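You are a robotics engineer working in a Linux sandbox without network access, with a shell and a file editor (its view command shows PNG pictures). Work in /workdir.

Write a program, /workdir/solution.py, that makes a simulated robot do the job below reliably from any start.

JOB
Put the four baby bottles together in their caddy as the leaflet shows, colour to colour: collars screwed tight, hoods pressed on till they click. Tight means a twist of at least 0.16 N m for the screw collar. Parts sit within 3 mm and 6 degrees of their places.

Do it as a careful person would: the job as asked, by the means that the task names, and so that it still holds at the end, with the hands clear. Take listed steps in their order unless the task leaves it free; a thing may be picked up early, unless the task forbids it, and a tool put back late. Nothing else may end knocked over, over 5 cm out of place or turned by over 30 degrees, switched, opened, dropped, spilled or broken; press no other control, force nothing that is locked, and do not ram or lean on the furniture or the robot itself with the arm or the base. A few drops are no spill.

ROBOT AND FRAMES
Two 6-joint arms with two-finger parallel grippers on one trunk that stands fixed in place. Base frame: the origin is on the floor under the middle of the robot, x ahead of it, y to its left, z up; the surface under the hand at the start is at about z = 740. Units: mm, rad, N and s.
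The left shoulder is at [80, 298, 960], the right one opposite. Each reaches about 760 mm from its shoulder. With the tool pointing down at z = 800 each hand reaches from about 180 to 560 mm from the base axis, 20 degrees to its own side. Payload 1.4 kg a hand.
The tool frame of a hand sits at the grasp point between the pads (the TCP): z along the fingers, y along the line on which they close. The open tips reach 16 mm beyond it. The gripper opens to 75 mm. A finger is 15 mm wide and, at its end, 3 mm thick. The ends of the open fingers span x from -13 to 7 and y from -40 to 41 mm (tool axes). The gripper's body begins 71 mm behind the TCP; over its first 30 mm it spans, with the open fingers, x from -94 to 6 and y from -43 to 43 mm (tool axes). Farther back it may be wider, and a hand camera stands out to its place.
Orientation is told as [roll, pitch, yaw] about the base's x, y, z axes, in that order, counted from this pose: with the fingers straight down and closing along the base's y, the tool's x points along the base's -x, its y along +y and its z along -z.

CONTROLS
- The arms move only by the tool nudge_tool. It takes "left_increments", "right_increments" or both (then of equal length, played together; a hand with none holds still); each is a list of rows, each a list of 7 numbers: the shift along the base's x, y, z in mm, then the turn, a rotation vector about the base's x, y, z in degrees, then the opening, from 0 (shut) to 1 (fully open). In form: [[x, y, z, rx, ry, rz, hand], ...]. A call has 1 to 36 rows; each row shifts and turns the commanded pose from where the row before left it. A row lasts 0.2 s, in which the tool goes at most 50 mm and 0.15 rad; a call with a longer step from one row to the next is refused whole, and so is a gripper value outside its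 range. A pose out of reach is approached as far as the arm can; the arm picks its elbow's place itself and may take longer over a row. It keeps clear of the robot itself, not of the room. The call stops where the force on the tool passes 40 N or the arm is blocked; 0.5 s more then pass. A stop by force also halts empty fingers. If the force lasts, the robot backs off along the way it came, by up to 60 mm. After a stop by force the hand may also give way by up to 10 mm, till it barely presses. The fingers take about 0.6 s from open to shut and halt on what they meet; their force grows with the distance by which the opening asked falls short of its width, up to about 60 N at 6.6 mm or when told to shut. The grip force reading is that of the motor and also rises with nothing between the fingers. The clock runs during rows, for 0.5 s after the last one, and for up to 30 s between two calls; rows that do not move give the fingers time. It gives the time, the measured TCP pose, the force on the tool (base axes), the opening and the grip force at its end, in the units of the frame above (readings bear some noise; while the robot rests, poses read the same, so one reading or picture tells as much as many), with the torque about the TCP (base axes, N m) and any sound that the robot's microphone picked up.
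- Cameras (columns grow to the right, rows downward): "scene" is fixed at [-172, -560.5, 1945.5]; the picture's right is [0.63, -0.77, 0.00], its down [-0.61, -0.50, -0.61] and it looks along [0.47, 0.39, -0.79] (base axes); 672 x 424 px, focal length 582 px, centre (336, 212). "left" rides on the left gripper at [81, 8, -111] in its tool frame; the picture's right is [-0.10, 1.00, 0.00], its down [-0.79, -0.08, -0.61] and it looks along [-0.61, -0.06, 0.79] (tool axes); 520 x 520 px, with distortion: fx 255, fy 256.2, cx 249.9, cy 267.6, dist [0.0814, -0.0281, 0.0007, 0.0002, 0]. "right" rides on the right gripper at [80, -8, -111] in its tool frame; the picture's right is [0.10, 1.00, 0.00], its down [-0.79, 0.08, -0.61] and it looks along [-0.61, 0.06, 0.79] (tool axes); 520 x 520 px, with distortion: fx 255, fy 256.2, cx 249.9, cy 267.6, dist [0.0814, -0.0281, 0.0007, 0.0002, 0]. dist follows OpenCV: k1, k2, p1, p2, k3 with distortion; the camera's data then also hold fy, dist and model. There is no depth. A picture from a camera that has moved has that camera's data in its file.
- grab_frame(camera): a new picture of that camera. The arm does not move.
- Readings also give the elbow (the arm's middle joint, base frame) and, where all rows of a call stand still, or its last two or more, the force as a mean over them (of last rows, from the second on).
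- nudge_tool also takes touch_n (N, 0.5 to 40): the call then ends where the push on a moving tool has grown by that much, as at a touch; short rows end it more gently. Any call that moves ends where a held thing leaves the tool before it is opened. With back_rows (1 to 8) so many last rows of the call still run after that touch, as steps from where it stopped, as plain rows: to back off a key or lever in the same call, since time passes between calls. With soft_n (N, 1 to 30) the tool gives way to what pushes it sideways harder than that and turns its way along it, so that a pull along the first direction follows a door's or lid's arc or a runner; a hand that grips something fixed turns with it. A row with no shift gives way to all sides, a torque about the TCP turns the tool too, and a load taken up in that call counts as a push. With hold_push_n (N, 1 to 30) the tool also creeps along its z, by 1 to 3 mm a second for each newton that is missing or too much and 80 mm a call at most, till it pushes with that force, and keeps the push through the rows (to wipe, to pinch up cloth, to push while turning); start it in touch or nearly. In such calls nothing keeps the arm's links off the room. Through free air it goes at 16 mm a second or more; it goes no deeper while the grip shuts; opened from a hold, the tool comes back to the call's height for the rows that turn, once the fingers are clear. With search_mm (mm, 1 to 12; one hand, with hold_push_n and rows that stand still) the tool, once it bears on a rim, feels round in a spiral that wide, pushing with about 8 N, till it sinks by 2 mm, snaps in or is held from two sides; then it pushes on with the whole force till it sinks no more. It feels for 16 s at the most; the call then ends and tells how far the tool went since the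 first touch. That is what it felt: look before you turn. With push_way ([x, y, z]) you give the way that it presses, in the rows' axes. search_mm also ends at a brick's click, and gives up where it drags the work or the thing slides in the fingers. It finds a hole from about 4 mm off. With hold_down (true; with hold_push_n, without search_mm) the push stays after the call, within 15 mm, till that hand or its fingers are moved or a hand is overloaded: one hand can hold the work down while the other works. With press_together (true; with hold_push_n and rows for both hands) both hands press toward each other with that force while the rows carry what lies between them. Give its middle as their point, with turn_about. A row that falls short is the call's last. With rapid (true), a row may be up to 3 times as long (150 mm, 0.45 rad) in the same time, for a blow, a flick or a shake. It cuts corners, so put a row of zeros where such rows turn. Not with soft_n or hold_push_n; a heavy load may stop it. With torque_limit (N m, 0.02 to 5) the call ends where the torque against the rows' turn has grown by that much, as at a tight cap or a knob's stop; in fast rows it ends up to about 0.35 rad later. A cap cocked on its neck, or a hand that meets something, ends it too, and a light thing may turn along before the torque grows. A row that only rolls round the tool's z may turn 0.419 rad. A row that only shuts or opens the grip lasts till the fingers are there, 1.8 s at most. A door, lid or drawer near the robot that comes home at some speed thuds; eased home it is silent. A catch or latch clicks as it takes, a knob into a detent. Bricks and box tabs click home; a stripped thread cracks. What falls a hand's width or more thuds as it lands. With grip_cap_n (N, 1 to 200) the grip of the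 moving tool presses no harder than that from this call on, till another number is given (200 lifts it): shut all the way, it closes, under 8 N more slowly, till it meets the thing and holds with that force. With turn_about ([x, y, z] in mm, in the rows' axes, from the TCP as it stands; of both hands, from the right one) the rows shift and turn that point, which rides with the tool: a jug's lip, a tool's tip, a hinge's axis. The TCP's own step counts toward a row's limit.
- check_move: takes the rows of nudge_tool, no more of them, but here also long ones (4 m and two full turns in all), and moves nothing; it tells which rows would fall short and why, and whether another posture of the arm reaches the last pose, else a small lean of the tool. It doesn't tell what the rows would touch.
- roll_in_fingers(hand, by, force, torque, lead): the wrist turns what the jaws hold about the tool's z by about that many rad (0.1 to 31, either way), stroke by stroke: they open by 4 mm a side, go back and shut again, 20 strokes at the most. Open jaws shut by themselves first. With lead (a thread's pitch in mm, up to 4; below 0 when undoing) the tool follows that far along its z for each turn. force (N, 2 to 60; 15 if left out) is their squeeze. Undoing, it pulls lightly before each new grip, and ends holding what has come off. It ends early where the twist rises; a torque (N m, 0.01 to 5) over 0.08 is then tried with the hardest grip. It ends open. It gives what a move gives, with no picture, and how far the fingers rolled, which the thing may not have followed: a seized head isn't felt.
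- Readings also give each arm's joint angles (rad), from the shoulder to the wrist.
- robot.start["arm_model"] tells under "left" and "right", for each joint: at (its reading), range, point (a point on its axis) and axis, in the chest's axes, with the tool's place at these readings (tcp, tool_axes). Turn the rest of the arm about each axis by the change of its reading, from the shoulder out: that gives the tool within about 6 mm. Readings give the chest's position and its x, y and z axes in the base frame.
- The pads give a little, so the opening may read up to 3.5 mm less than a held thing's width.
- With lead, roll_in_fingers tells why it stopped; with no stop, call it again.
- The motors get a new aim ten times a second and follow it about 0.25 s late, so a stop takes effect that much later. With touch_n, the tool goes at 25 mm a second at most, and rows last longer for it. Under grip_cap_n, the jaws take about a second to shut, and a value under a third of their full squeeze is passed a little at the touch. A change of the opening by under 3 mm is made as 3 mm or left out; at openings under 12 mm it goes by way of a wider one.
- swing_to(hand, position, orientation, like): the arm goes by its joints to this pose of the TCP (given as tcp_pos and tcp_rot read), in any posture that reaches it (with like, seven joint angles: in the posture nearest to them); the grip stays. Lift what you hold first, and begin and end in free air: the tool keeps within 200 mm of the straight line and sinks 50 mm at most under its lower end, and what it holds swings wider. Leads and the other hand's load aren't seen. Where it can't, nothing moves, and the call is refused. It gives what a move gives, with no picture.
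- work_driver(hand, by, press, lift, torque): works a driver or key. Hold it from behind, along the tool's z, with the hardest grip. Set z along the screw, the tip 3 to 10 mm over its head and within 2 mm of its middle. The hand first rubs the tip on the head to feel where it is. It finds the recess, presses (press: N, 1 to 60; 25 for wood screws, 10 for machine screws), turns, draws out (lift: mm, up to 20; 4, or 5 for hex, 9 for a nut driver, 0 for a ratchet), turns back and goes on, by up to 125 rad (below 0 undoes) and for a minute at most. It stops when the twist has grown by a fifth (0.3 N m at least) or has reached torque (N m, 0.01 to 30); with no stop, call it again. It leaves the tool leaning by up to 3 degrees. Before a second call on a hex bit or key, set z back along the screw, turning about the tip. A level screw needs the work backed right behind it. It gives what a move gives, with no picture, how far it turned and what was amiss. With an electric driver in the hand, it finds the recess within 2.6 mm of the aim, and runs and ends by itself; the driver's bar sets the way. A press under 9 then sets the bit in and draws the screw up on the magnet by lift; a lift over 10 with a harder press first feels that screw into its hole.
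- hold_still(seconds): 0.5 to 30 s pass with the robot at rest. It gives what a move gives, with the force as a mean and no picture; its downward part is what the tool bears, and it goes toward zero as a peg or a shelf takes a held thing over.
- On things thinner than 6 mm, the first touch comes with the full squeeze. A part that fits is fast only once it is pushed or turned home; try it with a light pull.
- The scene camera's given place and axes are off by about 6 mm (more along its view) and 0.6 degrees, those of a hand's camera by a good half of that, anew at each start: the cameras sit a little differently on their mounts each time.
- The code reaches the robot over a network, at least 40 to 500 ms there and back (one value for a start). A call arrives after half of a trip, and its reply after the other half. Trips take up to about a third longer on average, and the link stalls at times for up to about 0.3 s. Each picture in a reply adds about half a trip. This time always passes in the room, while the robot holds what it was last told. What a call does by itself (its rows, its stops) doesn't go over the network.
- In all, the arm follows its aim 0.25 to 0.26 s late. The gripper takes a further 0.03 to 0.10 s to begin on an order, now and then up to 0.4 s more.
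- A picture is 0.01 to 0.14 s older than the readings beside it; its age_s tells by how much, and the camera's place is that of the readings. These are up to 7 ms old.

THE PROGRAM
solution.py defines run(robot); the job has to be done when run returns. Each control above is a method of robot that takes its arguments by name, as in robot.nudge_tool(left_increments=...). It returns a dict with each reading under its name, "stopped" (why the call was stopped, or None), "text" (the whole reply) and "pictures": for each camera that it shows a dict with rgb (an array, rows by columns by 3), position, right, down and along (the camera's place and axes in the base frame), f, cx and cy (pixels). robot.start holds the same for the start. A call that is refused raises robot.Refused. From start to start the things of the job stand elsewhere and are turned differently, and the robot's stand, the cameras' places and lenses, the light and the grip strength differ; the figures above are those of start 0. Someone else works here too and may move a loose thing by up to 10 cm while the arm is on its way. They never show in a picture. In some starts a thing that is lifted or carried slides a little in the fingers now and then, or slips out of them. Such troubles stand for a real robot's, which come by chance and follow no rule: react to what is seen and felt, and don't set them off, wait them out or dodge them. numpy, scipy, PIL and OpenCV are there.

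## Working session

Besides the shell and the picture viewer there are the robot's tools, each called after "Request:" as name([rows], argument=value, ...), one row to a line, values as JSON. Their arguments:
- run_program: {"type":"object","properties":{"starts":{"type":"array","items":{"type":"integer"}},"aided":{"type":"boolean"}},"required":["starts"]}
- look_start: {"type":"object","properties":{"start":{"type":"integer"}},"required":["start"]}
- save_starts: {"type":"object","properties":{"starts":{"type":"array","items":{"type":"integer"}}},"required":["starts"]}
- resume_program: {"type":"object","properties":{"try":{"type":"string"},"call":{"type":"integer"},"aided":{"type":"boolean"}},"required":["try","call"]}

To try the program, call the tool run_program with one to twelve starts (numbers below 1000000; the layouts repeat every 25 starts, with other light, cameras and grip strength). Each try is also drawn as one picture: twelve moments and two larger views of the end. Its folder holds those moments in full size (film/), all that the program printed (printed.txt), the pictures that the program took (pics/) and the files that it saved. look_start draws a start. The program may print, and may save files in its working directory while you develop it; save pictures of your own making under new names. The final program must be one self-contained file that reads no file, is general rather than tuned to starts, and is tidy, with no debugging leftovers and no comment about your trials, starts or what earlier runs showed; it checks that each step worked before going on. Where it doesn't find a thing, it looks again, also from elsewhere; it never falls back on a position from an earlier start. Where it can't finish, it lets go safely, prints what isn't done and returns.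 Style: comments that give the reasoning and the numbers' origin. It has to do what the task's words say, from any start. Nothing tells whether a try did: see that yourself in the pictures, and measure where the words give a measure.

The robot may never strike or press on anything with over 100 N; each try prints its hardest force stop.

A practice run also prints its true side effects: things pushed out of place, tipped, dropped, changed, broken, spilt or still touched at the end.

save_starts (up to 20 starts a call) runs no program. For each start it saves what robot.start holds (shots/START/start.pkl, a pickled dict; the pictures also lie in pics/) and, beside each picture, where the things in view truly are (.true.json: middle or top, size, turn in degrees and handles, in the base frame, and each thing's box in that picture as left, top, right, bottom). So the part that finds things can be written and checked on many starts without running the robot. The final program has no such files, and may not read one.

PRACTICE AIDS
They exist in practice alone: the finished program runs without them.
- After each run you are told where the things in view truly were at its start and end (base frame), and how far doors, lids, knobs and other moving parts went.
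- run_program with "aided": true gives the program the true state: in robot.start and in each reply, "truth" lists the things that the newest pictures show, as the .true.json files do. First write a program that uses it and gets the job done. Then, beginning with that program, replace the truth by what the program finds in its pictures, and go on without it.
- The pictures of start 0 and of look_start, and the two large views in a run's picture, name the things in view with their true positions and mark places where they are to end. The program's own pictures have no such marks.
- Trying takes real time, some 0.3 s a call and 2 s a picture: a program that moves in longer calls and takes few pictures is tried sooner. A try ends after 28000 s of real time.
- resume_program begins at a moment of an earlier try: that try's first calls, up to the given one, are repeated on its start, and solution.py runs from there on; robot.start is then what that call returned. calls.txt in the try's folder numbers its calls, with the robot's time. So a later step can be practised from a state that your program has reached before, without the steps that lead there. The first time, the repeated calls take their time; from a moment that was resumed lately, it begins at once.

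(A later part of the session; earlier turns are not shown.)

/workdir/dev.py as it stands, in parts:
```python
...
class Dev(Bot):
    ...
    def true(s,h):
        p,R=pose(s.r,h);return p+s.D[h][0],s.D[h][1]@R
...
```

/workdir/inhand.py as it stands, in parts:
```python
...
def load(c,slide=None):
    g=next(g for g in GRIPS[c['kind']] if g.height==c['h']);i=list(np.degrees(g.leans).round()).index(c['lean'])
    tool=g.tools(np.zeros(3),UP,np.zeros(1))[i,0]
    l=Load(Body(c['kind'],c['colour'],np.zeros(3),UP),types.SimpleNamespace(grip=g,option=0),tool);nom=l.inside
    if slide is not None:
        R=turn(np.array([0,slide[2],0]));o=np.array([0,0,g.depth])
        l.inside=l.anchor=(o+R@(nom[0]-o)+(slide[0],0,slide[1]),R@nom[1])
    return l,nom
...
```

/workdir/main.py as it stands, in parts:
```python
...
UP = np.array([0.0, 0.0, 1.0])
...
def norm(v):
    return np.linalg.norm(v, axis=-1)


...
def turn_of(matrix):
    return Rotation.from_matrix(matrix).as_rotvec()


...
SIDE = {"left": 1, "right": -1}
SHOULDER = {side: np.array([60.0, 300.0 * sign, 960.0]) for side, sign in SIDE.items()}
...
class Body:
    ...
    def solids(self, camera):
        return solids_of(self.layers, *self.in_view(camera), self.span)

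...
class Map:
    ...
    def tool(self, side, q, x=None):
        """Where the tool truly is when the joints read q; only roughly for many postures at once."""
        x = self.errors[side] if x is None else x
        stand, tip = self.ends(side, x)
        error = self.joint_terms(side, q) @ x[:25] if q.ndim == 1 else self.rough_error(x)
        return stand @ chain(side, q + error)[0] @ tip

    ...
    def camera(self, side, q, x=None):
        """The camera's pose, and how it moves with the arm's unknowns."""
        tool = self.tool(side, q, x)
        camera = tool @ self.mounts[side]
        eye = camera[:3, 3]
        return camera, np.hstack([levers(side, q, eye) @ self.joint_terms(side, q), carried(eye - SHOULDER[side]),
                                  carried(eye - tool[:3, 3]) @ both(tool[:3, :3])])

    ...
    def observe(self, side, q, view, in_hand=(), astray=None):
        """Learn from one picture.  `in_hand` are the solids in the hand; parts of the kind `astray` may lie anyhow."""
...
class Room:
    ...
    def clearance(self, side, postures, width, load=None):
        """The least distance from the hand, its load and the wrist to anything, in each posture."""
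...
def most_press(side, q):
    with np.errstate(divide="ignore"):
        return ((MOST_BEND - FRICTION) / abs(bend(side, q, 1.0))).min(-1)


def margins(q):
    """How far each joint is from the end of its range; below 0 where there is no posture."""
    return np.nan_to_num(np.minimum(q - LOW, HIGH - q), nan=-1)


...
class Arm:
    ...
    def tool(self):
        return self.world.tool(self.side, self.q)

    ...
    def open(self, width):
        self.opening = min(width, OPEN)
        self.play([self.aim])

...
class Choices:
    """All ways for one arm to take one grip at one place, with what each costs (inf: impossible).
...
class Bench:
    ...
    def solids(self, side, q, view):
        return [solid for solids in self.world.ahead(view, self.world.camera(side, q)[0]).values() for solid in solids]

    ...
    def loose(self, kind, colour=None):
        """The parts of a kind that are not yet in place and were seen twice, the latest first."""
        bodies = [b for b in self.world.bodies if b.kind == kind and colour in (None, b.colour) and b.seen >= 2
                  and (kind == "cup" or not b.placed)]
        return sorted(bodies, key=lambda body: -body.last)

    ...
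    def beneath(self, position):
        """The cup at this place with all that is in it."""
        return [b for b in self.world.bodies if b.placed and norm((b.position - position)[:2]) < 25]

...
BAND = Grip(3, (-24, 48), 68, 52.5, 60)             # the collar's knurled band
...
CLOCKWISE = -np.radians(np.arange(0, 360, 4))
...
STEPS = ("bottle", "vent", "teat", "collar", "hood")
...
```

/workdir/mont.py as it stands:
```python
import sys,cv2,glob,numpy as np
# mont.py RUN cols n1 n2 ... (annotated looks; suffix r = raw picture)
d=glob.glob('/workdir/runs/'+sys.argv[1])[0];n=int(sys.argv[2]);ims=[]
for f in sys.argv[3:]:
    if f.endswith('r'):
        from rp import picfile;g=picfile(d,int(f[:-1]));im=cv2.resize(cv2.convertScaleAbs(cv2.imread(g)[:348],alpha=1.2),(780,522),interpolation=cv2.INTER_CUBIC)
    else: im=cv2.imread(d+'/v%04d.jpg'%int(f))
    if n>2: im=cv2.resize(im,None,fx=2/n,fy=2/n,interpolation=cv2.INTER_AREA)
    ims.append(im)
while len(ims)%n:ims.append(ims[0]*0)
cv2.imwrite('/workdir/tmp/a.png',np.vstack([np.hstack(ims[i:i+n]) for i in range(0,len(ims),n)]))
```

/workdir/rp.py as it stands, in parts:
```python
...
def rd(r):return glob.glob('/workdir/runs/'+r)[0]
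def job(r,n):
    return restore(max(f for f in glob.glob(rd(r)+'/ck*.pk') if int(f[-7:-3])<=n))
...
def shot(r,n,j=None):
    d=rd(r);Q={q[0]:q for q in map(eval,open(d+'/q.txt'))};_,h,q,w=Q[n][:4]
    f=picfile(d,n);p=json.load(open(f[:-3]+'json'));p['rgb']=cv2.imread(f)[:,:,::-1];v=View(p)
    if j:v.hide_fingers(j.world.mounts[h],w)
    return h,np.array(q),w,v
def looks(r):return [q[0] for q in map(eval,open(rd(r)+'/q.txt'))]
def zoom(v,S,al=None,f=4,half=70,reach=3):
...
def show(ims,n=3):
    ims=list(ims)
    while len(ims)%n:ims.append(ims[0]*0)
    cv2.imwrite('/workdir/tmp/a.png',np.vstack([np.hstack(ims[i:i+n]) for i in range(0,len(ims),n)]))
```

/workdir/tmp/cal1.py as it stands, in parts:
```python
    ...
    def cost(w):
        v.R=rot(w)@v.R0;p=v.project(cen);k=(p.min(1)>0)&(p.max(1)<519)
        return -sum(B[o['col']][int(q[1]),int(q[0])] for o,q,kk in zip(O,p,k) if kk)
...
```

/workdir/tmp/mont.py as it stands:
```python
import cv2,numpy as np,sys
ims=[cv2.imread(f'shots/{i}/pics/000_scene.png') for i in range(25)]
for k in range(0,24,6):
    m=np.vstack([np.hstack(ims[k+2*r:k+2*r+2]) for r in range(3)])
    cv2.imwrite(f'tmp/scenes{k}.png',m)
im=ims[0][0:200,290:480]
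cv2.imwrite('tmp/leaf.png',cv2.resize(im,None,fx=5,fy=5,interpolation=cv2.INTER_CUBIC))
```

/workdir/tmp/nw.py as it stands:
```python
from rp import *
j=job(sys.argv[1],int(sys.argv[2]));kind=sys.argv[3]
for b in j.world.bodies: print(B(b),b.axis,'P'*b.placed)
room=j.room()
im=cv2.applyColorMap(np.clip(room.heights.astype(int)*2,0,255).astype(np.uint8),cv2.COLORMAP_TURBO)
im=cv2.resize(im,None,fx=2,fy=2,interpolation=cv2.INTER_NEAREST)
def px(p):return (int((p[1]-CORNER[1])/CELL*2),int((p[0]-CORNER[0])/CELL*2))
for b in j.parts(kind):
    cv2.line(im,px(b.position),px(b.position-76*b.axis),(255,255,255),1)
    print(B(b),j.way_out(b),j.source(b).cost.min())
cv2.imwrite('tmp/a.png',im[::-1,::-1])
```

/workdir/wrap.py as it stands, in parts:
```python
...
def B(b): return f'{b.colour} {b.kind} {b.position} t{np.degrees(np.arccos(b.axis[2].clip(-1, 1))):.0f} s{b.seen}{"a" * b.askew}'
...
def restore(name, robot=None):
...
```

```bash
cd /workdir; ls runs/052_start15 | grep -v '^v0\|^v1\|^ck'; ls shots/15 shots/15/*; W=200 ./lg 052_start15 0 920 'purple collar' | head; cat > tmp/lay.py <<'E'
import json,glob,sys,numpy as np
for s in range(25):
    T={}
    for f in glob.glob(f'/workdir/shots/{s}/**/*.true.json',recursive=True):
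        d=json.load(open(f))
        for t in (d if isinstance(d,list) else d.get('things',d)):
            T[(t['name'],tuple(np.round(t['centre'])))]=t
    out=[]
    for (n,c),t in T.items():
        r=min(np.hypot(c[0]-60,c[1]-y) for y in(300,-300))
        if r>560 and r<800 and 'shirt' not in n: out.append(f"{n.split()[-1]}({c[0]:.0f},{c[1]:.0f}) r{r:.0f}")
    print(s,len(T),*out)
E
./py tmp/lay.py
```

```text
a.txt
calls.txt
film
film.png
log.txt
pics
printed.txt
q.txt
solution.py
shots/15/start.pkl

shots/15:
pics
start.pkl

shots/15/pics:
000_left.json
000_left.png
000_left.true.json
000_right.json
000_right.png
000_right.true.json
000_scene.json
000_scene.png
000_scene.true.json
 912 1748 make_room purple collar [759.8 -405.8 739.9] t0 s41
 918 1767 TROUBLE there is no way to bring the purple collar
 918 1767 make_room purple collar [757.8 -402.6 758.6] t176 s2a
0 16 tube(647,-384) r593 bottle(623,359) r566 teat(661,-4) r670 bottle(752,442) r706 teat(658,-142) r619
1 16 teat(759,-341) r700 bottle(686,243) r629 teat(670,-3) r678
2 16 bottle(728,350) r670 teat(755,-364) r698 teat(717,-213) r663 collar(676,-293) r616
3 16 caddy(544,-9) r565 tube(620,-391) r567 tube(637,-298) r577
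4 16 tube(633,-272) r574 teat(614,157) r572 bottle(592,482) r562 tube(658,-329) r599
5 16 bottle(670,311) r610 tube(690,-328) r631 bottle(693,437) r648 teat(741,-215) r686 collar(611,-90) r590
6 16 bottle(712,316) r652
7 16 teat(618,103) r592 tube(681,-275) r622 bottle(650,419) r602 teat(716,-359) r659 collar(599,-503) r576
8 16 bottle(679,131) r642 teat(649,-442) r606
9 16 teat(575,62) r567 bottle(609,427) r563 tube(653,-230) r597 teat(715,-243) r657
10 16 caddy(612,-35) r612 tube(636,-483) r604 teat(728,-379) r673
11 16 teat(675,73) r656 bottle(653,550) r644 tube(693,-302) r633 teat(696,-135) r657 collar(624,-201) r573
12 16 bottle(674,293) r614
13 16 bottle(733,399) r680 teat(664,-194) r613
14 16 caddy(583,-7) r599 bottle(715,451) r672 tube(729,-264) r670 bottle(665,262) r606 teat(621,-460) r583
15 16 bottle(806,329) r747 teat(615,-155) r574
16 16 bottle(633,161) r590 teat(650,-373) r594 tube(615,-467) r580 teat(766,-288) r706
17 16 bottle(643,516) r622 teat(655,-177) r608 teat(601,-16) r611 collar(740,-180) r691
18 16 teat(647,-244) r590 tube(691,-365) r634 teat(625,-61) r613
19 16 teat(561,-35) r567 teat(638,-320) r578 tube(593,-495) r568 bottle(631,337) r572 tube(569,-587) r584 teat(640,-403) r589
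20 16 teat(676,-353) r618 bottle(717,362) r660 teat(688,-260) r629
21 16 tube(629,-339) r570 bottle(720,484) r685 teat(698,-222) r643 hood(661,320) r601
22 16 caddy(628,-81) r609 tube(685,-422) r637 teat(699,-514) r674 hood(635,182) r587
23 16 teat(662,-380) r607 bottle(718,350) r660 teat(607,-126) r574
24 16 caddy(582,60) r575 teat(608,-435) r564 tube(705,-52) r691 teat(679,122) r644 bottle(631,402) r580 tube(674,-225) r619 hood(741,433) r694
```

```bash
cd /workdir; ./py tmp/nw.py 052_start16 289 vent | tail -4; cp tmp/a.png tmp/a16.png;  ./py tmp/nw.py 052_start18 279 vent | tail -4; cp tmp/a.png tmp/a18.png; ./py tmp/nw.py 052_start19 205 vent | tail -4; cp tmp/a.png tmp/a19.png; ./py -c "
import cv2,numpy as np
I=[cv2.imread(f'tmp/a{n}.png')[80:680,560:1152] for n in (16,18,19)]
cv2.imwrite('tmp/a.png',np.hstack(I))"; W=200 ./lg 052_start19 195 240
```

```text
purple bottle [ 544.21 -171.3   747.82] t0 s8 [-0.01 -0.    1.  ] P
tan teat [ 650.18 -376.75  740.57] t0 s3 [-0.  0.  1.] 
blue vent [ 633.77 -496.97  760.78] t78 s6 [ 0.57 -0.8   0.22] 
blue vent [ 633.77 -496.97  760.78] t78 s6 [array([ 10.35, -10.85,   4.  ]), array([ 10.35, -10.85,  20.  ])] inf
teal bottle [503.51 200.87 748.14] t0 s12 [-0. -0.  1.] P
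yellow bottle [508.28  37.97 747.79] t0 s11 [-0. -0.  1.] P
purple bottle [512.14 -45.22 747.54] t0 s9 [-0.01 -0.    1.  ] P
blue vent [ 663.34 -360.9   760.36] t79 s7 [array([ 0.,  0., 20.])] inf
blue vent [ 616.36 -511.41  760.07] t78 s2 [ 0.87 -0.45  0.21] 
blue vent [ 557.41 -557.92  759.77] t78 s5 [array([ 0.,  0., 20.])] 0.21650743557002258
blue vent [ 616.36 -511.41  760.07] t78 s2 [array([ 9.89, -1.47,  4.  ]), array([ 9.89, -1.47, 20.  ])] 2.728189575972928
blue vent [ 250.46 -489.6   759.41] t78 s9 [array([ 0.,  0., 20.])] 0.008538004688093676
 197 375 look r n6 sig [0.3 0.2 0.3] load ok in [-9.5 0.4 18.1] a42.3 w23.6 at [471.8 -213.9 857.7] T [6.6 1.9 0.5] tilt 2 0.72/23 0.70/23 | -purple bottle [471.7 -215. 747.9] t0 s5 T [5.3 2. 0.1] til
 200 382 settle 3 off [0.4 0.3 0.6]
 201 382 look r n6 sig [0.3 0.2 0.2] load ok in [-9.5 0.3 18.1] a42.3 w23.6 at [471.7 -214.1 859.] T [6.7 2.1 1.3] tilt 2 0.74/23 0.74/23 | -purple bottle [471.7 -215. 747.9] t0 s5 T [5.3 2. 0.1] tilt
 202 384 line [-0.2 0.9 -0.1] w 23.6
 206 387 look r n7 | -purple bottle [471.7 -214.9 747.9] t0 s5 T [5.3 1.9 0.1] tilt 0 | +blue vent [471.3 -214.4 847.9] t1 s2 T [4.7 2.4 0.4] tilt 0
 206 387 == fit vent real 252 wait 190
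 206 387 seated True [-0.4 0.5 100.1] blue vent [471.3 -214.4 847.9] t1 s2
 206 387 seated True [-0.4 0.5 100.1] blue vent [471.3 -214.4 847.9] t1 s2
 206 387 == fit vent real 252 wait 190
 206 387 take grip 2.7 lean -48.0 cost 3.3 1.0 seat [469.8 -51.4 847.9]
 206 387 approach right blue vent [557.4 -557.9 759.7] t78 s5 q [-37. 118. 83. 83. 206. 90.]
 208 392 look r n1 | -blue vent [557.4 -557.9 759.8] t78 s5 T [5. 1.8 -0.] tilt 78
 210 395 look r n1 | -blue vent [557.4 -558. 759.7] t78 s5 T [5. 1.9 -0.] tilt 78
 210 395 TROUBLE the blue vent is not where it was
 211 398 == fit vent real 257 wait 193
 211 398 search
 213 401 look r n3
 215 405 look r n4
 215 405 == fit vent real 263 wait 196
 215 405 take grip -28 lean -78.0 cost 0.2 0.1 RELAY [295. -300.3 760.]
 215 405 approach right blue vent [557.7 -558.2 759.7] t78 s2 q [-68. 116. 101. 53. 119. 89.]
 217 418 look r n3 | +blue vent [557.5 -557.9 759.8] t78 s3 T [4.9 1.8 -0.1] tilt 78
 219 420 look r n2 | +blue vent [557.5 -557.8 759.8] t78 s4 T [4.9 1.7 -0.1] tilt 78
 221 424 look r n2 | +blue vent [557.3 -557.8 760.1] t78 s5 T [5.1 2.7 -0.4] tilt 78
 223 426 look r n2 | +blue vent [557.3 -557.8 760.1] t78 s6 T [5.1 2.7 -0.3] tilt 78
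 224 428 shut 8.4 20.8
 225 429 line [-1.9 -0.5 -83.1] w 8.4
 226 429 look r n1 load ok in [18.9 0. 5.7] a77.7 w8.4 at [555.1 -556.8 776.9] T [5.3 1.7 -1.2] tilt 78 0.95/88 0.95/88 | Xblue vent [557.3 -557.8 760.1] t78 s6 T [3.1 2.7 15.7] tilt 78
 226 429 put q [-26. 28. 248. 34. 158. 132.]
 228 434 look r n1 load ok in [18.9 -0. 5.7] a77.6 w8.4 at [292.5 -300. 783.6] T [0.6 2.3 0.7] tilt 77 0.95/89 0.96/89
 236 446 look r n2 | +blue vent [291.5 -299.2 759.6] t78 s2 T [1.7 1.6 0.2] tilt 78
 236 446 == fit vent real 301 wait 211
 236 446 take grip 2.7 lean 42.0 cost 0.4 0.4 seat [469.9 -51.4 847.9]
 236 446 approach right blue vent [291.5 -299.2 759.6] t78 s2 q [61. 65. 223. 61. 209. -87.]
 238 454 look r n3 | +blue vent [291.4 -299.1 759.8] t78 s3 T [1.8 1.5 -0.1] tilt 78
 240 457 look r n3 | +blue vent [291.3 -299.1 759.6] t78 s4 T [1.8 1.5 0.1] tilt 78
```

View /workdir/tmp/a.png

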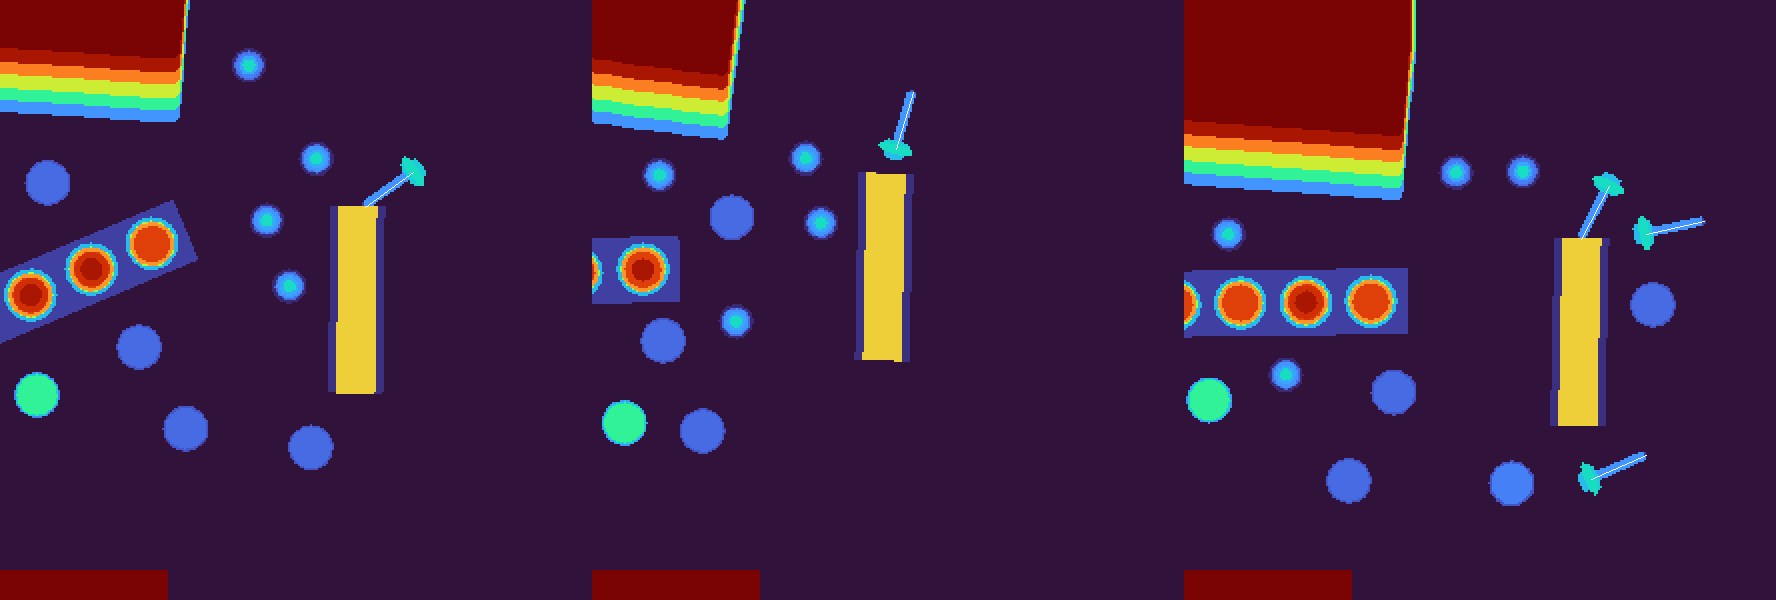

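```bash
cd /workdir; W=170 ./lg 052_start19 250 340 'take|approach|TROUBLE|look|search' | head -50; W=170 ./lg 052_start16 1 290 'TROUBLE|make_room|set_aside'
```

```text
 254 482 look r n3 | +blue vent [291.3 -299.1 759.6] t79 s7 T [1.9 1.5 0.1] tilt 78
 257 486 look r n2 load ok in [7.1 -0.1 20.4] a-41.7 w23.2 at [289.1 -300.5 766.6] T [1.5 1.8 0.2] tilt 78 0.89/146 0.89/146 | Xblue vent [291.3 -299.1 759.6] t79 s7 T [-
 260 492 look r n4 sig [0.4 0.4 0.4] load ok in [7. -0.1 20.4] a-41.8 w23.2 at [470.9 -48.3 926.] T [4.4 2.8 1.3] tilt 1 0.90/147 0.90/147 | -pink bottle [469.9 -51.4 747
 263 499 look r n5 sig [0.3 0.3 0.2] load ok in [7. -0. 20.4] a-41.0 w23.2 at [469.7 -51.8 858.8] T [5.6 2.3 0.5] tilt 1 0.70/52 0.57/51 | +pink bottle [469.8 -51.2 748.1
 268 504 look r n6 | +pink bottle [469.9 -51.2 748.2] t0 s5 T [5.1 2.2 -0.2] tilt 0 | +blue vent [469.3 -51.9 848.1] t2 s2 T [5.7 1.9 0.2] tilt 0
 268 504 take grip -46 lean 96.0 cost 2.7 0.1 RELAY [335.4 160.4 760.]
 268 504 approach right blue vent [616.6 -511.4 759.6] t78 s6 q [-34. 123. 74. 81. 165. 14.]
 270 518 look r n2 | -blue vent [616.6 -511.4 759.6] t78 s6 T [4.3 1.6 0.1] tilt 78
 274 526 look r n1 | -blue vent [616.6 -511.4 759.7] t78 s6 T [4.3 1.6 0.1] tilt 78
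 274 526 TROUBLE the blue vent is not where it was
 275 528 search
 277 530 look r n2
 279 534 look r n3
 281 537 look r n2
 284 547 look l n2
 287 557 look r n6
 287 557 take grip -46 lean 96.0 cost 6.7 0.1 RELAY [335.4 160.4 760.]
 287 557 approach right blue vent [616.8 -510.4 759.7] t78 s2 q [-34. 123. 75. 80. 165. 14.]
 289 569 look r n2 | -blue vent [616.9 -510.5 759.7] t78 s2 T [4. 0.6 0.1] tilt 78
 291 572 look r n1 | -blue vent [616.9 -510.5 759.7] t78 s2 T [4. 0.7 0.] tilt 78
 291 572 TROUBLE the blue vent is not where it was
 292 574 search
 294 576 look r n0
 296 580 look r n3
 298 583 look r n5
 301 592 look l n3
 303 595 look l n9
 306 602 look r n3
 308 607 look r n8
 310 612 look r n4
 310 612 take grip -46 lean 96.0 cost 10.4 0.1 RELAY [335.4 160.4 760.]
 310 612 approach right blue vent [616.9 -511.2 760.9] t77 s2 q [-34. 120. 80. 76. 164. 14.]
 312 622 look r n2 | -blue vent [616.9 -511.2 760.8] t77 s2 T [4. 1.4 -1.1] tilt 78
 314 624 look r n1 | -blue vent [616.9 -511.2 760.8] t77 s2 T [4. 1.4 -1.1] tilt 78
 314 624 TROUBLE the blue vent is not where it was
 315 626 search
 317 629 look r n2
 319 632 look r n3
 321 636 look r n5
 323 640 look r n8
 325 645 look r n5
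 328 655 look l n2
 331 664 look r n4
 331 664 take grip -46 lean 96.0 cost 14.6 0.1 RELAY [320.4 145.4 760.]
 331 664 approach right blue vent [616.8 -511.3 759.7] t78 s2 q [-34. 123. 75. 80. 165. 14.]
 333 672 look r n2 | -blue vent [616.8 -511.3 759.7] t78 s2 T [4.1 1.4 -0.] tilt 78
 335 675 look r n1 | -blue vent [616.8 -511.3 759.7] t78 s2 T [4.1 1.4 -0.] tilt 78
 335 675 TROUBLE the blue vent is not where it was
 336 677 search
 338 680 look r n2
 43 90 set_aside pink hood [415.2 67. 739.7] t0 s8
 284 592 make_room blue vent [633.6 -496.9 761.2] t77 s4
 289 613 TROUBLE there is no way to bring the blue vent
 289 613 make_room blue vent [633.8 -497. 760.8] t78 s6
```

```bash
cd /workdir; W=150 ./lg 052_start10 0 810 'caddy|stroke' | head -12; cat > tmp/h2.py <<'E'
from rp import *
j=job('052_start10',809);c=j.loose('collar','pink')[0]
print({k:(v.position.round(),[round(norm((v.position-s)[:2])) for s in SHOULDER.values()]) for k,v in j.cups.items()},j.home[:2,3],np.degrees(turn_of(j.home[:3,:3])))
room=j.room(c,*j.beneath(c.position))
for side in SIDE:
    ch=Choices(j.world,room,side,BAND,c.position,UP,[-6*UP],CLOCKWISE)
    mp=most_press(side,ch.q)
    for i,l in enumerate(BAND.leans):
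        ok=np.isfinite(ch.cost[i]);kin=(margins(ch.q[i])>0).all(1)
        if kin.any():print(side,np.degrees(l).round(),'kin',kin.sum()*4,'ok',ok.sum()*4,ch.cost[i][ok].round(0).astype(int),mp[i][kin].max().round())
E
./py tmp/h2.py; for r in 9:288 11:562 11:587 11:598 11:609 13:656 15:227; do s=${r%:*}; n=${r#*:}; echo "-- $r"; W=150 ./lg 052_start$s $((n-9)) $n | grep -v '==' | tail -4; done
```

```text
 43 86 == caddy [614.5 -29.8] [572, 619, 607, 595] real 68 wait 43
 63 123 == caddy [614.6 -30.3] [572, 619, 607, 595] real 100 wait 68
 77 146 == caddy [573.2 -26.2] [516, 576, 578, 578] real 116 wait 81
 552 1036 stroke right lean 36.0 deg 96 N 12
 629 1204 stroke right lean 30.0 deg 60 N 20
 734 1403 stroke left lean 36.0 deg 96 N 12
{'teal': (array([533.,  91., 748.]), [518, 614]), 'pink': (array([563.,  12., 748.]), [579, 592]), 'yellow': (array([589., -65., 748.]), [643, 578]), 'purple': (array([ 618., -142.,  747.]), [712, 580])} [614.47 -29.82] [  0.     0.   -79.68]
left -24.0 kin 12 ok 8 [2 1] 16.0
left -18.0 kin 8 ok 0 [] 19.0
left 24.0 kin 44 ok 0 [] 22.0
left 30.0 kin 96 ok 84 [3 2 2 2 1 1 1 0 0 0 0 0 0 0 0 0 0 1 2 4 3] 22.0
left 36.0 kin 116 ok 104 [3 3 2 3 3 2 1 0 0 0 0 0 0 0 0 0 0 0 0 0 1 5 4 4 4 3] 22.0
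left 42.0 kin 128 ok 120 [3 3 3 3 3 4 3 1 1 0 0 0 0 0 0 0 2 2 2 0 0 0 1 5 4 4 4 4 4 3] 22.0
left 48.0 kin 132 ok 104 [3 3 3 4 2 2 1 1 1 2 2 2 2 2 2 2 1 1 2 3 3 3 3 3 3 3] 20.0
right -24.0 kin 8 ok 0 [] 17.0
right 30.0 kin 76 ok 64 [2 1 1 1 1 2 2 2 3 3 3 4 4 4 4 4] 21.0
right 36.0 kin 100 ok 92 [3 3 2 3 1 0 0 0 0 1 1 1 2 2 3 3 3 4 4 4 4 4 3] 21.0
right 42.0 kin 116 ok 108 [3 3 3 3 4 5 1 0 0 0 0 0 1 1 1 2 2 2 3 3 3 3 4 4 4 4 3] 22.0
right 48.0 kin 124 ok 104 [3 3 3 4 1 1 1 1 1 1 1 1 1 1 2 2 2 2 3 3 3 3 3 3 3 3] 21.0
-- 9:288
 281 587 look r n4 | +blue vent [352.5 -262.1 759.4] t78 s3 T [0. -0.5 0.3] tilt 78
 283 591 look r n3 | +blue vent [352.4 -262.2 759.3] t79 s4 T [0.1 -0.4 0.4] tilt 78
 285 594 look r n3 | +blue vent [348.5 -259.5 757.7] t85 s5 T [4.1 -3. 2.] tilt 78
 288 600 TROUBLE the right arm stopped: something is in the way
-- 11:562
 555 1145 approach left tan teat [670.7 70.9 740.8] t0 s92 q [23. 130. 76. 32. 95. -56.]
 557 1151 look l n2 | +tan teat [670.7 70.8 740.7] t0 s93 T [4.3 2.2 -0.7] tilt 0
 559 1154 look l n1 | -tan teat [670.8 70.9 740.7] t0 s93 T [4.2 2.1 -0.7] tilt 0
 562 1161 TROUBLE the left arm stopped: something is in the way
-- 11:587
 578 1204 look r n2 | +tan teat [671.2 71.1 740.4] t0 s97 T [3.8 1.9 -0.4] tilt 0
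 583 1217 settle 5 off [-0.1 0. -2.1]
 584 1217 look r n2 | +tan teat [671.2 71.1 740.4] t0 s98 T [3.8 1.9 -0.4] tilt 0
 587 1224 TROUBLE the right arm stopped: something is in the way
-- 11:598
 590 1236 approach left tan teat [671.2 71.1 740.4] t0 s98 q [23. 130. 75. 33. 96. -56.]
 592 1242 look l n2 | +tan teat [671.3 71.1 740.3] t0 s99 T [3.7 1.9 -0.3] tilt 0
 594 1245 look l n1 | -tan teat [671.4 71.1 740.2] t0 s99 T [3.6 1.9 -0.2] tilt 0
 598 1255 TROUBLE the left arm stopped: something is in the way
-- 11:609
 602 1272 look r n2 | +tan teat [670.1 69.6 740.2] t1 s100 T [4.9 3.4 -0.2] tilt 0
 604 1275 look r n3 | +tan teat [670.4 68.9 740.2] t1 s101 T [4.6 4.1 -0.2] tilt 0
 606 1279 look r n2 | +tan teat [671.4 70.2 739.9] t1 s102 T [3.6 2.8 0.1] tilt 0
 609 1286 TROUBLE the right arm stopped: something is in the way
-- 13:656
 649 1380 approach left purple collar [379.1 -19.8 740.2] t0 s54 q [77. 74. 174. 30. 157. 2.]
 651 1386 look l n5 | +purple collar [379. -19.8 740.2] t0 s55 
 653 1389 look l n4 | +purple collar [379. -19.8 740.2] t0 s56 
 656 1396 TROUBLE the left arm stopped: something is in the way
-- 15:227
 219 406 look r n4 load ok in [18.6 0.1 6.5] a77.7 w8.5 at [411.9 -144.8 787.8] T [3.4 8.4 -0.1] tilt 78 0.98/94 0.98/94
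 224 418 settle 5 off [2.2 0.9 2.6]
 227 424 TROUBLE the right arm stopped: something is in the way
```

```bash
cd /workdir; cat > tmp/h3.py <<'E'
from rp import *
np.set_printoptions(precision=0,suppress=True,linewidth=170)
for r in sys.argv[1:]:
    run,n=r.split(':');n=int(n);j=job(run,n-3);print('--',r)
    b=min((b for b in j.world.bodies if not b.placed),key=lambda b:0)
    A=[a for a in map(eval,open(rd(run)+'/a.txt')) if n-6<=a[0]<n]
    for a in A:
        side=a[1];aim,q,sag=np.array(a[3]),np.array(a[4]),np.array(a[5])
        T=j.world.tool(side,q);G=j.world.tool(side,aim-sag)
        b=min((b for b in j.world.bodies),key=lambda b:norm(b.position-T[:3,3]));room=j.room(b)
        print(a[0],side[0],a[2],'tcp',T[:3,3],'err',T[:3,3]-G[:3,3],'dq',1000*(q-aim+sag),'sag',1000*sag,'clear',room.clearance(side,q[None],50))
E
./py tmp/h3.py 052_start11:562 052_start11:587 052_start11:609 052_start13:656 052_start15:227 052_start9:288
```

```text
-- 052_start11:562
556 l 26 tcp [665.  75. 844.] err [ 0. -1.  7.] dq [  2. -15.   6.   0.   4.   5.] sag [ 2. -5.  5. -4. -2. -0.] clear [13.]
558 l 11 tcp [667.  78. 817.] err [-1. -1.  2.] dq [ 2. -9. 10. -4.  0.  1.] sag [ 2. -5.  5. -4. -2. -0.] clear [14.]
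560 l 11 tcp [670.  77. 790.] err [ 2. -2.  5.] dq [  2.   6. -26.  14.  -3.   2.] sag [ 0. -1. -0. -2. -2. -1.] clear [13.]
561 l 8 tcp [665.  80. 779.] err [-3.  1. -7.] dq [ -0.  -4.  34. -23.   1.   0.] sag [-0. -4. 13. -9. -1. -2.] clear [8.]
-- 052_start11:587
581 r 9 tcp [663.  69. 777.] err [-2.  1. -2.] dq [ 4.  5. -4.  4.  4.  1.] sag [  4.  20. -20.  20.   4.   1.] clear [11.]
582 r 8 tcp [662.  67. 774.] err [-2. -1. -5.] dq [-1. -2. 19. -8. -5. -1.] sag [  2.  18. -18.  18.   2.   1.] clear [8.]
583 r 9 tcp [664.  68. 778.] err [-0. -0. -2.] dq [ 1.  3.  2. -5.  2.  1.] sag [  2.  19. -20.  20.   5.   1.] clear [12.]
585 r 8 tcp [664.  67. 776.] err [-1. -1. -4.] dq [-1. -2. 16. -9. -0. -0.] sag [  2.  17. -20.  20.   3.   1.] clear [9.]
586 r 9 tcp [667.  71. 790.] err [ 2.  3. 10.] dq [  2.  -4. -23.  13.   1.  -0.] sag [  3.  18. -20.  20.   4.   1.] clear [20.]
-- 052_start11:609
603 r 11 tcp [647.  52. 805.] err [ 1. -2. -1.] dq [-3.  2.  0.  1.  1. -2.] sag [0. 0. 0. 0. 0. 0.] clear [26.]
605 r 11 tcp [662.  63. 783.] err [-1. -0. -2.] dq [-0. -2. 10. -6. -3.  0.] sag [ 2. -1. -0. -1. -1.  1.] clear [14.]
607 r 8 tcp [663.  65. 781.] err [-1.  1.  1.] dq [ 2.  2. -7.  6. -1. -1.] sag [ 2. -0. -5.  3.  1.  1.] clear [12.]
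608 r 8 tcp [664.  66. 788.] err [0. 2. 7.] dq [  2. -10.  -3.   5.  -1.   1.] sag [ 1. -1. -2. -0.  1.  1.] clear [17.]
-- 052_start13:656
650 l 23 tcp [363.  -5. 816.] err [-0.  1.  2.] dq [-5. -7.  3.  3. -7. -2.] sag [ 1. -2.  1.  0. -2.  1.] clear [30.]
652 l 11 tcp [369. -12. 794.] err [-1.  1.  1.] dq [-0. -6.  8. -3. -3. -1.] sag [ 1. -2.  1.  0. -2.  1.] clear [30.]
654 l 11 tcp [379. -21. 769.] err [ 3. -4.  6.] dq [  2. -12.   2. -14.   1.  -4.] sag [ 1.  1. -3.  2. -1.  1.] clear [20.]
655 l 8 tcp [379. -23. 768.] err [ 2. -5.  5.] dq [ 3. -7. -4. -9. -5. -5.] sag [-0.  7. -4.  9. -1.  3.] clear [20.]
-- 052_start15:227
221 r 8 tcp [ 398. -131.  790.] err [2. 1. 4.] dq [-1. -8. -6.  6. -0. -2.] sag [-0.  6. -2.  0. -3. -0.] clear [27.]
222 r 8 tcp [ 398. -130.  790.] err [2. 1. 4.] dq [ 1. -8. -4.  1.  4.  3.] sag [ 1. 10.  1. -3. -3.  1.] clear [27.]
223 r 8 tcp [ 397. -129.  789.] err [2. 3. 3.] dq [ 5. -5. -6.  3.  2. -1.] sag [ 0. 14.  3. -3. -5. -0.] clear [25.]
224 r 8 tcp [ 398. -131.  789.] err [2. 1. 3.] dq [-1. -5. -4.  1. -0. -2.] sag [-2. 16.  7. -4. -6.  0.] clear [26.]
225 r 10 tcp [ 398. -130.  785.] err [ 2.  2. 13.] dq [  5. -25. -16.  32.  11.   5.] sag [-1. 18.  9. -4. -5.  2.] clear [23.]
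226 r 9 tcp [ 398. -130.  783.] err [ 2.  2. 11.] dq [  5. -23. -11.  25.  11.   5.] sag [ -4.  20.  17. -20. -11.  -1.] clear [21.]
-- 052_start9:288
282 r 11 tcp [ 327. -237.  793.] err [ 1.  1. -0.] dq [  1.   8. -11.   8.  -3.   1.] sag [-0.  1. -9.  6. -5. -0.] clear [20.]
284 r 11 tcp [ 327. -240.  765.] err [2. 1. 2.] dq [ 1. -7. -2.  2. -1. -1.] sag [-1. -3. -4.  2. -3. -1.] clear [7.]
286 r 9 tcp [ 323. -236.  772.] err [3. 1. 7.] dq [  7. -18. -11.  21.   8.   6.] sag [-1.  0. -3.  1. -3. -0.] clear [7.]
287 r 9 tcp [ 323. -237.  771.] err [ 3. -0.  6.] dq [  3. -18.  -9.  18.   8.   1.] sag [-5.  9.  2. -9. -7. -4.] clear [7.]
```

```bash
cd /workdir; W=200 ./lg 052_start15 205 240 'put|take|look' | tail -7; ./py tmp/nw.py 052_start15 215 vent | grep -v bottle | awk '{print $1,$2,$3,$4,$5,$6,$7}' | tr '\n' ';'; ./py mont.py 052_start15 2 219 229
```

```text
 216 397 put q [58. 70. 178. 73. 157. -167.]
 219 406 look r n4 load ok in [18.6 0.1 6.5] a77.7 w8.5 at [411.9 -144.8 787.8] T [3.4 8.4 -0.1] tilt 78 0.98/94 0.98/94
 229 426 look r n6 load ok in [18.5 0.1 6.6] a77.7 w8.5 at [412.3 -142.3 798.] T [4.3 8.4 0.3] tilt 77 1.00/96 1.00/96
 229 426 put q [-3. 81. 156. 78. 156. 6.]
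 232 444 look r n3 load ok in [18.8 -0. 6.] a77.4 w8.5 at [412.3 -315.3 780.9] T [3.3 7.2 0.4] tilt 77 0.97/93 0.98/93
 239 454 look r n7 | +blue vent [413.9 -315.7 759.8] t79 s2 T [3.5 7.2 -0.] tilt 78
 239 454 take grip 2.7 lean -42.0 cost 0.7 0.8 seat [491.7 -123.5 847.9]
teal hood [433.96 389.11 739.72] t0 s11;pink hood [402.6 -55.79 739.62] t0 s14;yellow collar [288.54 54.57 740.73] t0 s6;yellow hood [390.18 42.07 740.05] t0 s12;purple hood [ 314.79 -120.19 739.99] t0;tan teat [ 611.2 -164.41 740.68] t0;pink collar [ 403.03 -227.14 740. ];blue vent [ 570.29 -223.44 759.47] t78;blue vent [ 402.92 -474.25 760.44] t78;tan teat [ 489.45 -246.43 740.39] t0;tan teat [ 614.65 -302.23 740.78] t0;teal collar [ 301.12 -301.24 740.38] t0;blue vent [ 497.28 -373.94 759.86] t79;purple collar [ 760.65 -406.16 739.77] t0;blue vent [ 402.92 -474.25 760.44] t78;blue vent [ 570.29 -223.44 759.47] t78;blue vent [ 497.28 -373.94 759.86] t79;
```

View /workdir/tmp/a.png

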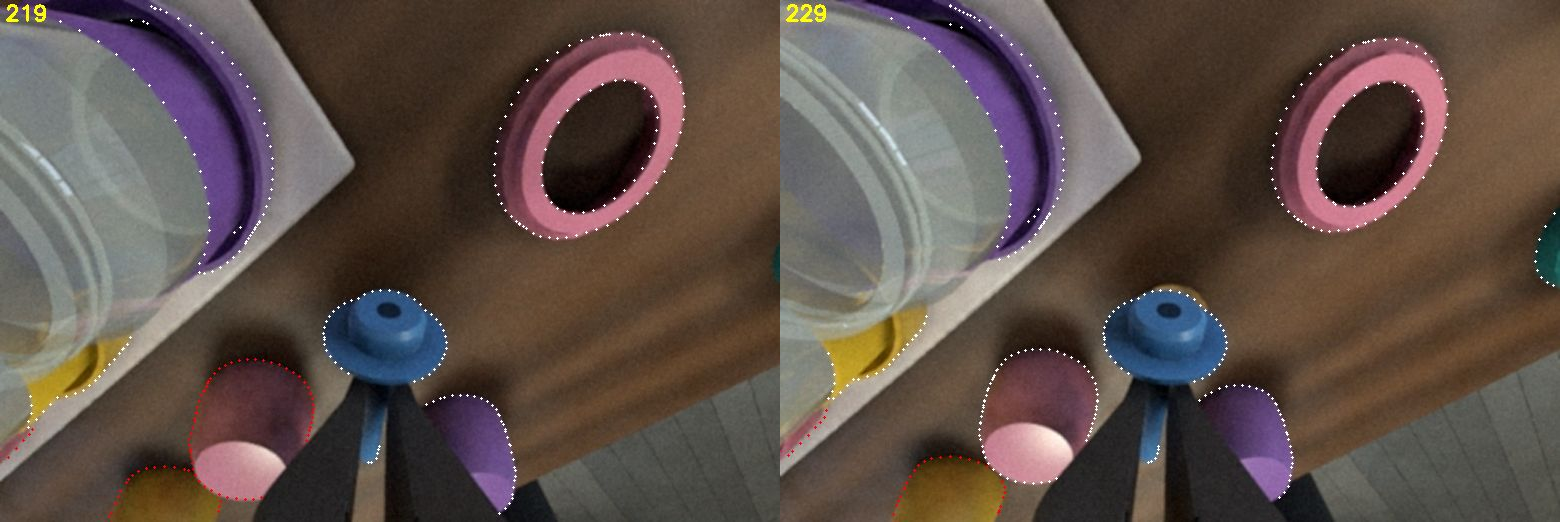

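```bash
cd /workdir; cat > tmp/h4.py <<'E'
from rp import *
import os
for d in sorted(glob.glob('/workdir/runs/052_start*')):
    prev=None;out=[]
    for f in sorted(glob.glob(d+'/ck*.pk'))[1:]:
        j=restore(f);n=int(f[-7:-3])
        cnt={k:(len([b for b in j.world.bodies if b.kind==k and not b.placed and b.seen>=2])+sum(k in v for v in j.done.values())) for k in STEPS}
        cnt={k:v for k,v in cnt.items() if v!=4}
        if cnt!=prev and (cnt or prev): out.append(f"{n}:"+','.join(f'{k[0]}{v}' for k,v in cnt.items()))
        prev=cnt
    print(d[-7:],*out[:22])
E
./py tmp/h4.py
```

```text
start10 286:t3 369: 444:t3 454:
start11 120:b3 125: 159:c5 185: 280:v3,c3 295: 479:t3 481: 635:t3 639: 685:t3 688:
start13 140:b3 148: 268:v3,t3 298: 401:t3 403:
start14 164:b3 166: 285:v3,t3 289: 347:v3,t3 359: 379:t3 422: 425:t3 427: 521:t2 537: 754:c2,h3 778: 1185:c3
start15 91:t3 323:t3,c5 372:c5 532:b5,c5 679:b5
start16 207:t3 231:v2,t3 235:
start17
start18 283:v3 299: 307:v3 337: 345:v3 353: 361:v3 377: 385:v3 395: 403:v3 414: 423:v3 447: 455:v3 464:
start19 169:v3 181: 211:v3,c3 215: 275:v3 287: 292:v3 310: 315:v3 331: 336:v3 352: 357:v3 373: 378:v3 394: 399:v3 405: 410:v3 416: 421:v3 439:
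start20 63:b3 65: 198:t3 234: 426:t3 428:
_start8 65:c5 171: 365:t3 389: 603:t5 792:t5,c3 796:t5 1151:t5,c5 1251:t5,c5,h3 1255:t5,c5 1293:t5
_start9 225:v3 235: 257:c5 357:t3 359: 484:c5 1095:
```

```bash
cd /workdir; cat > tmp/h5.py <<'E'
from rp import *
# replay the looks between two checkpoints; show what gets forgotten
ims=[]
for a in sys.argv[1:]:
    r,n=a.split(':');r='052_start'+r;n=int(n)
    n0=max(int(f[-7:-3]) for f in glob.glob(rd(r)+'/ck*.pk') if int(f[-7:-3])<n);j=job(r,n0);w=j.world
    for k in looks(r):
        if n0<k<=n:
            h,q,wd,v=shot(r,k,j);before={b:b.seen for b in w.bodies}
            w.observe(h,q,v,[],None)
            for b,s in before.items():
                if b not in w.bodies and s>=2 and b.kind in('teat','hood','collar') and (b.kind!='collar' or n<700):
                    print(a,k,B(b),b.missed);S=b.solids(w.camera(h,q)[0]);ims.append(cv2.putText(zoom(v,S,f=3,half=50),f'{a} {k}',(5,20),0,.6,(0,255,255),2))
show(ims[:15],5)
E
./py tmp/h5.py 15:91 10:286 10:444 11:479 13:268 14:285 14:347 14:379 16:207 19:211 20:198 8:365 9:357
```

```text
15:91 73 tan teat [ 389.42 -129.48  740.2 ] t0 s3 1
10:286 263 tan teat [ 733.19 -372.87  740.42] t0 s4 4
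10:444 431 tan teat [ 733.37 -373.78  740.35] t0 s3 4
11:479 479 tan teat [ 691.86 -137.15  740.71] t1 s50 1
13:268 256 tan teat [ 665.02 -199.5   740.67] t0 s19 4
14:285 266 tan teat [ 362.51 -281.7   739.71] t0 s7 4
14:347 332 tan teat [ 611.03 -222.61  740.51] t0 s24 4
14:379 370 tan teat [ 622.75 -459.24  740.25] t0 s12 4
16:207 194 tan teat [ 649.31 -376.05  740.58] t0 s11 4
19:211 210 pink collar [ 467.83 -567.48  739.84] t0 s5 4
20:198 183 tan teat [ 686.28 -342.82  740.21] t0 s9 4
8:365 343 tan teat [ 529.9  -365.56  740.4 ] t0 s34 4
9:357 343 pink collar [ 602.12 -321.62  740.46] t0 s15 4
```

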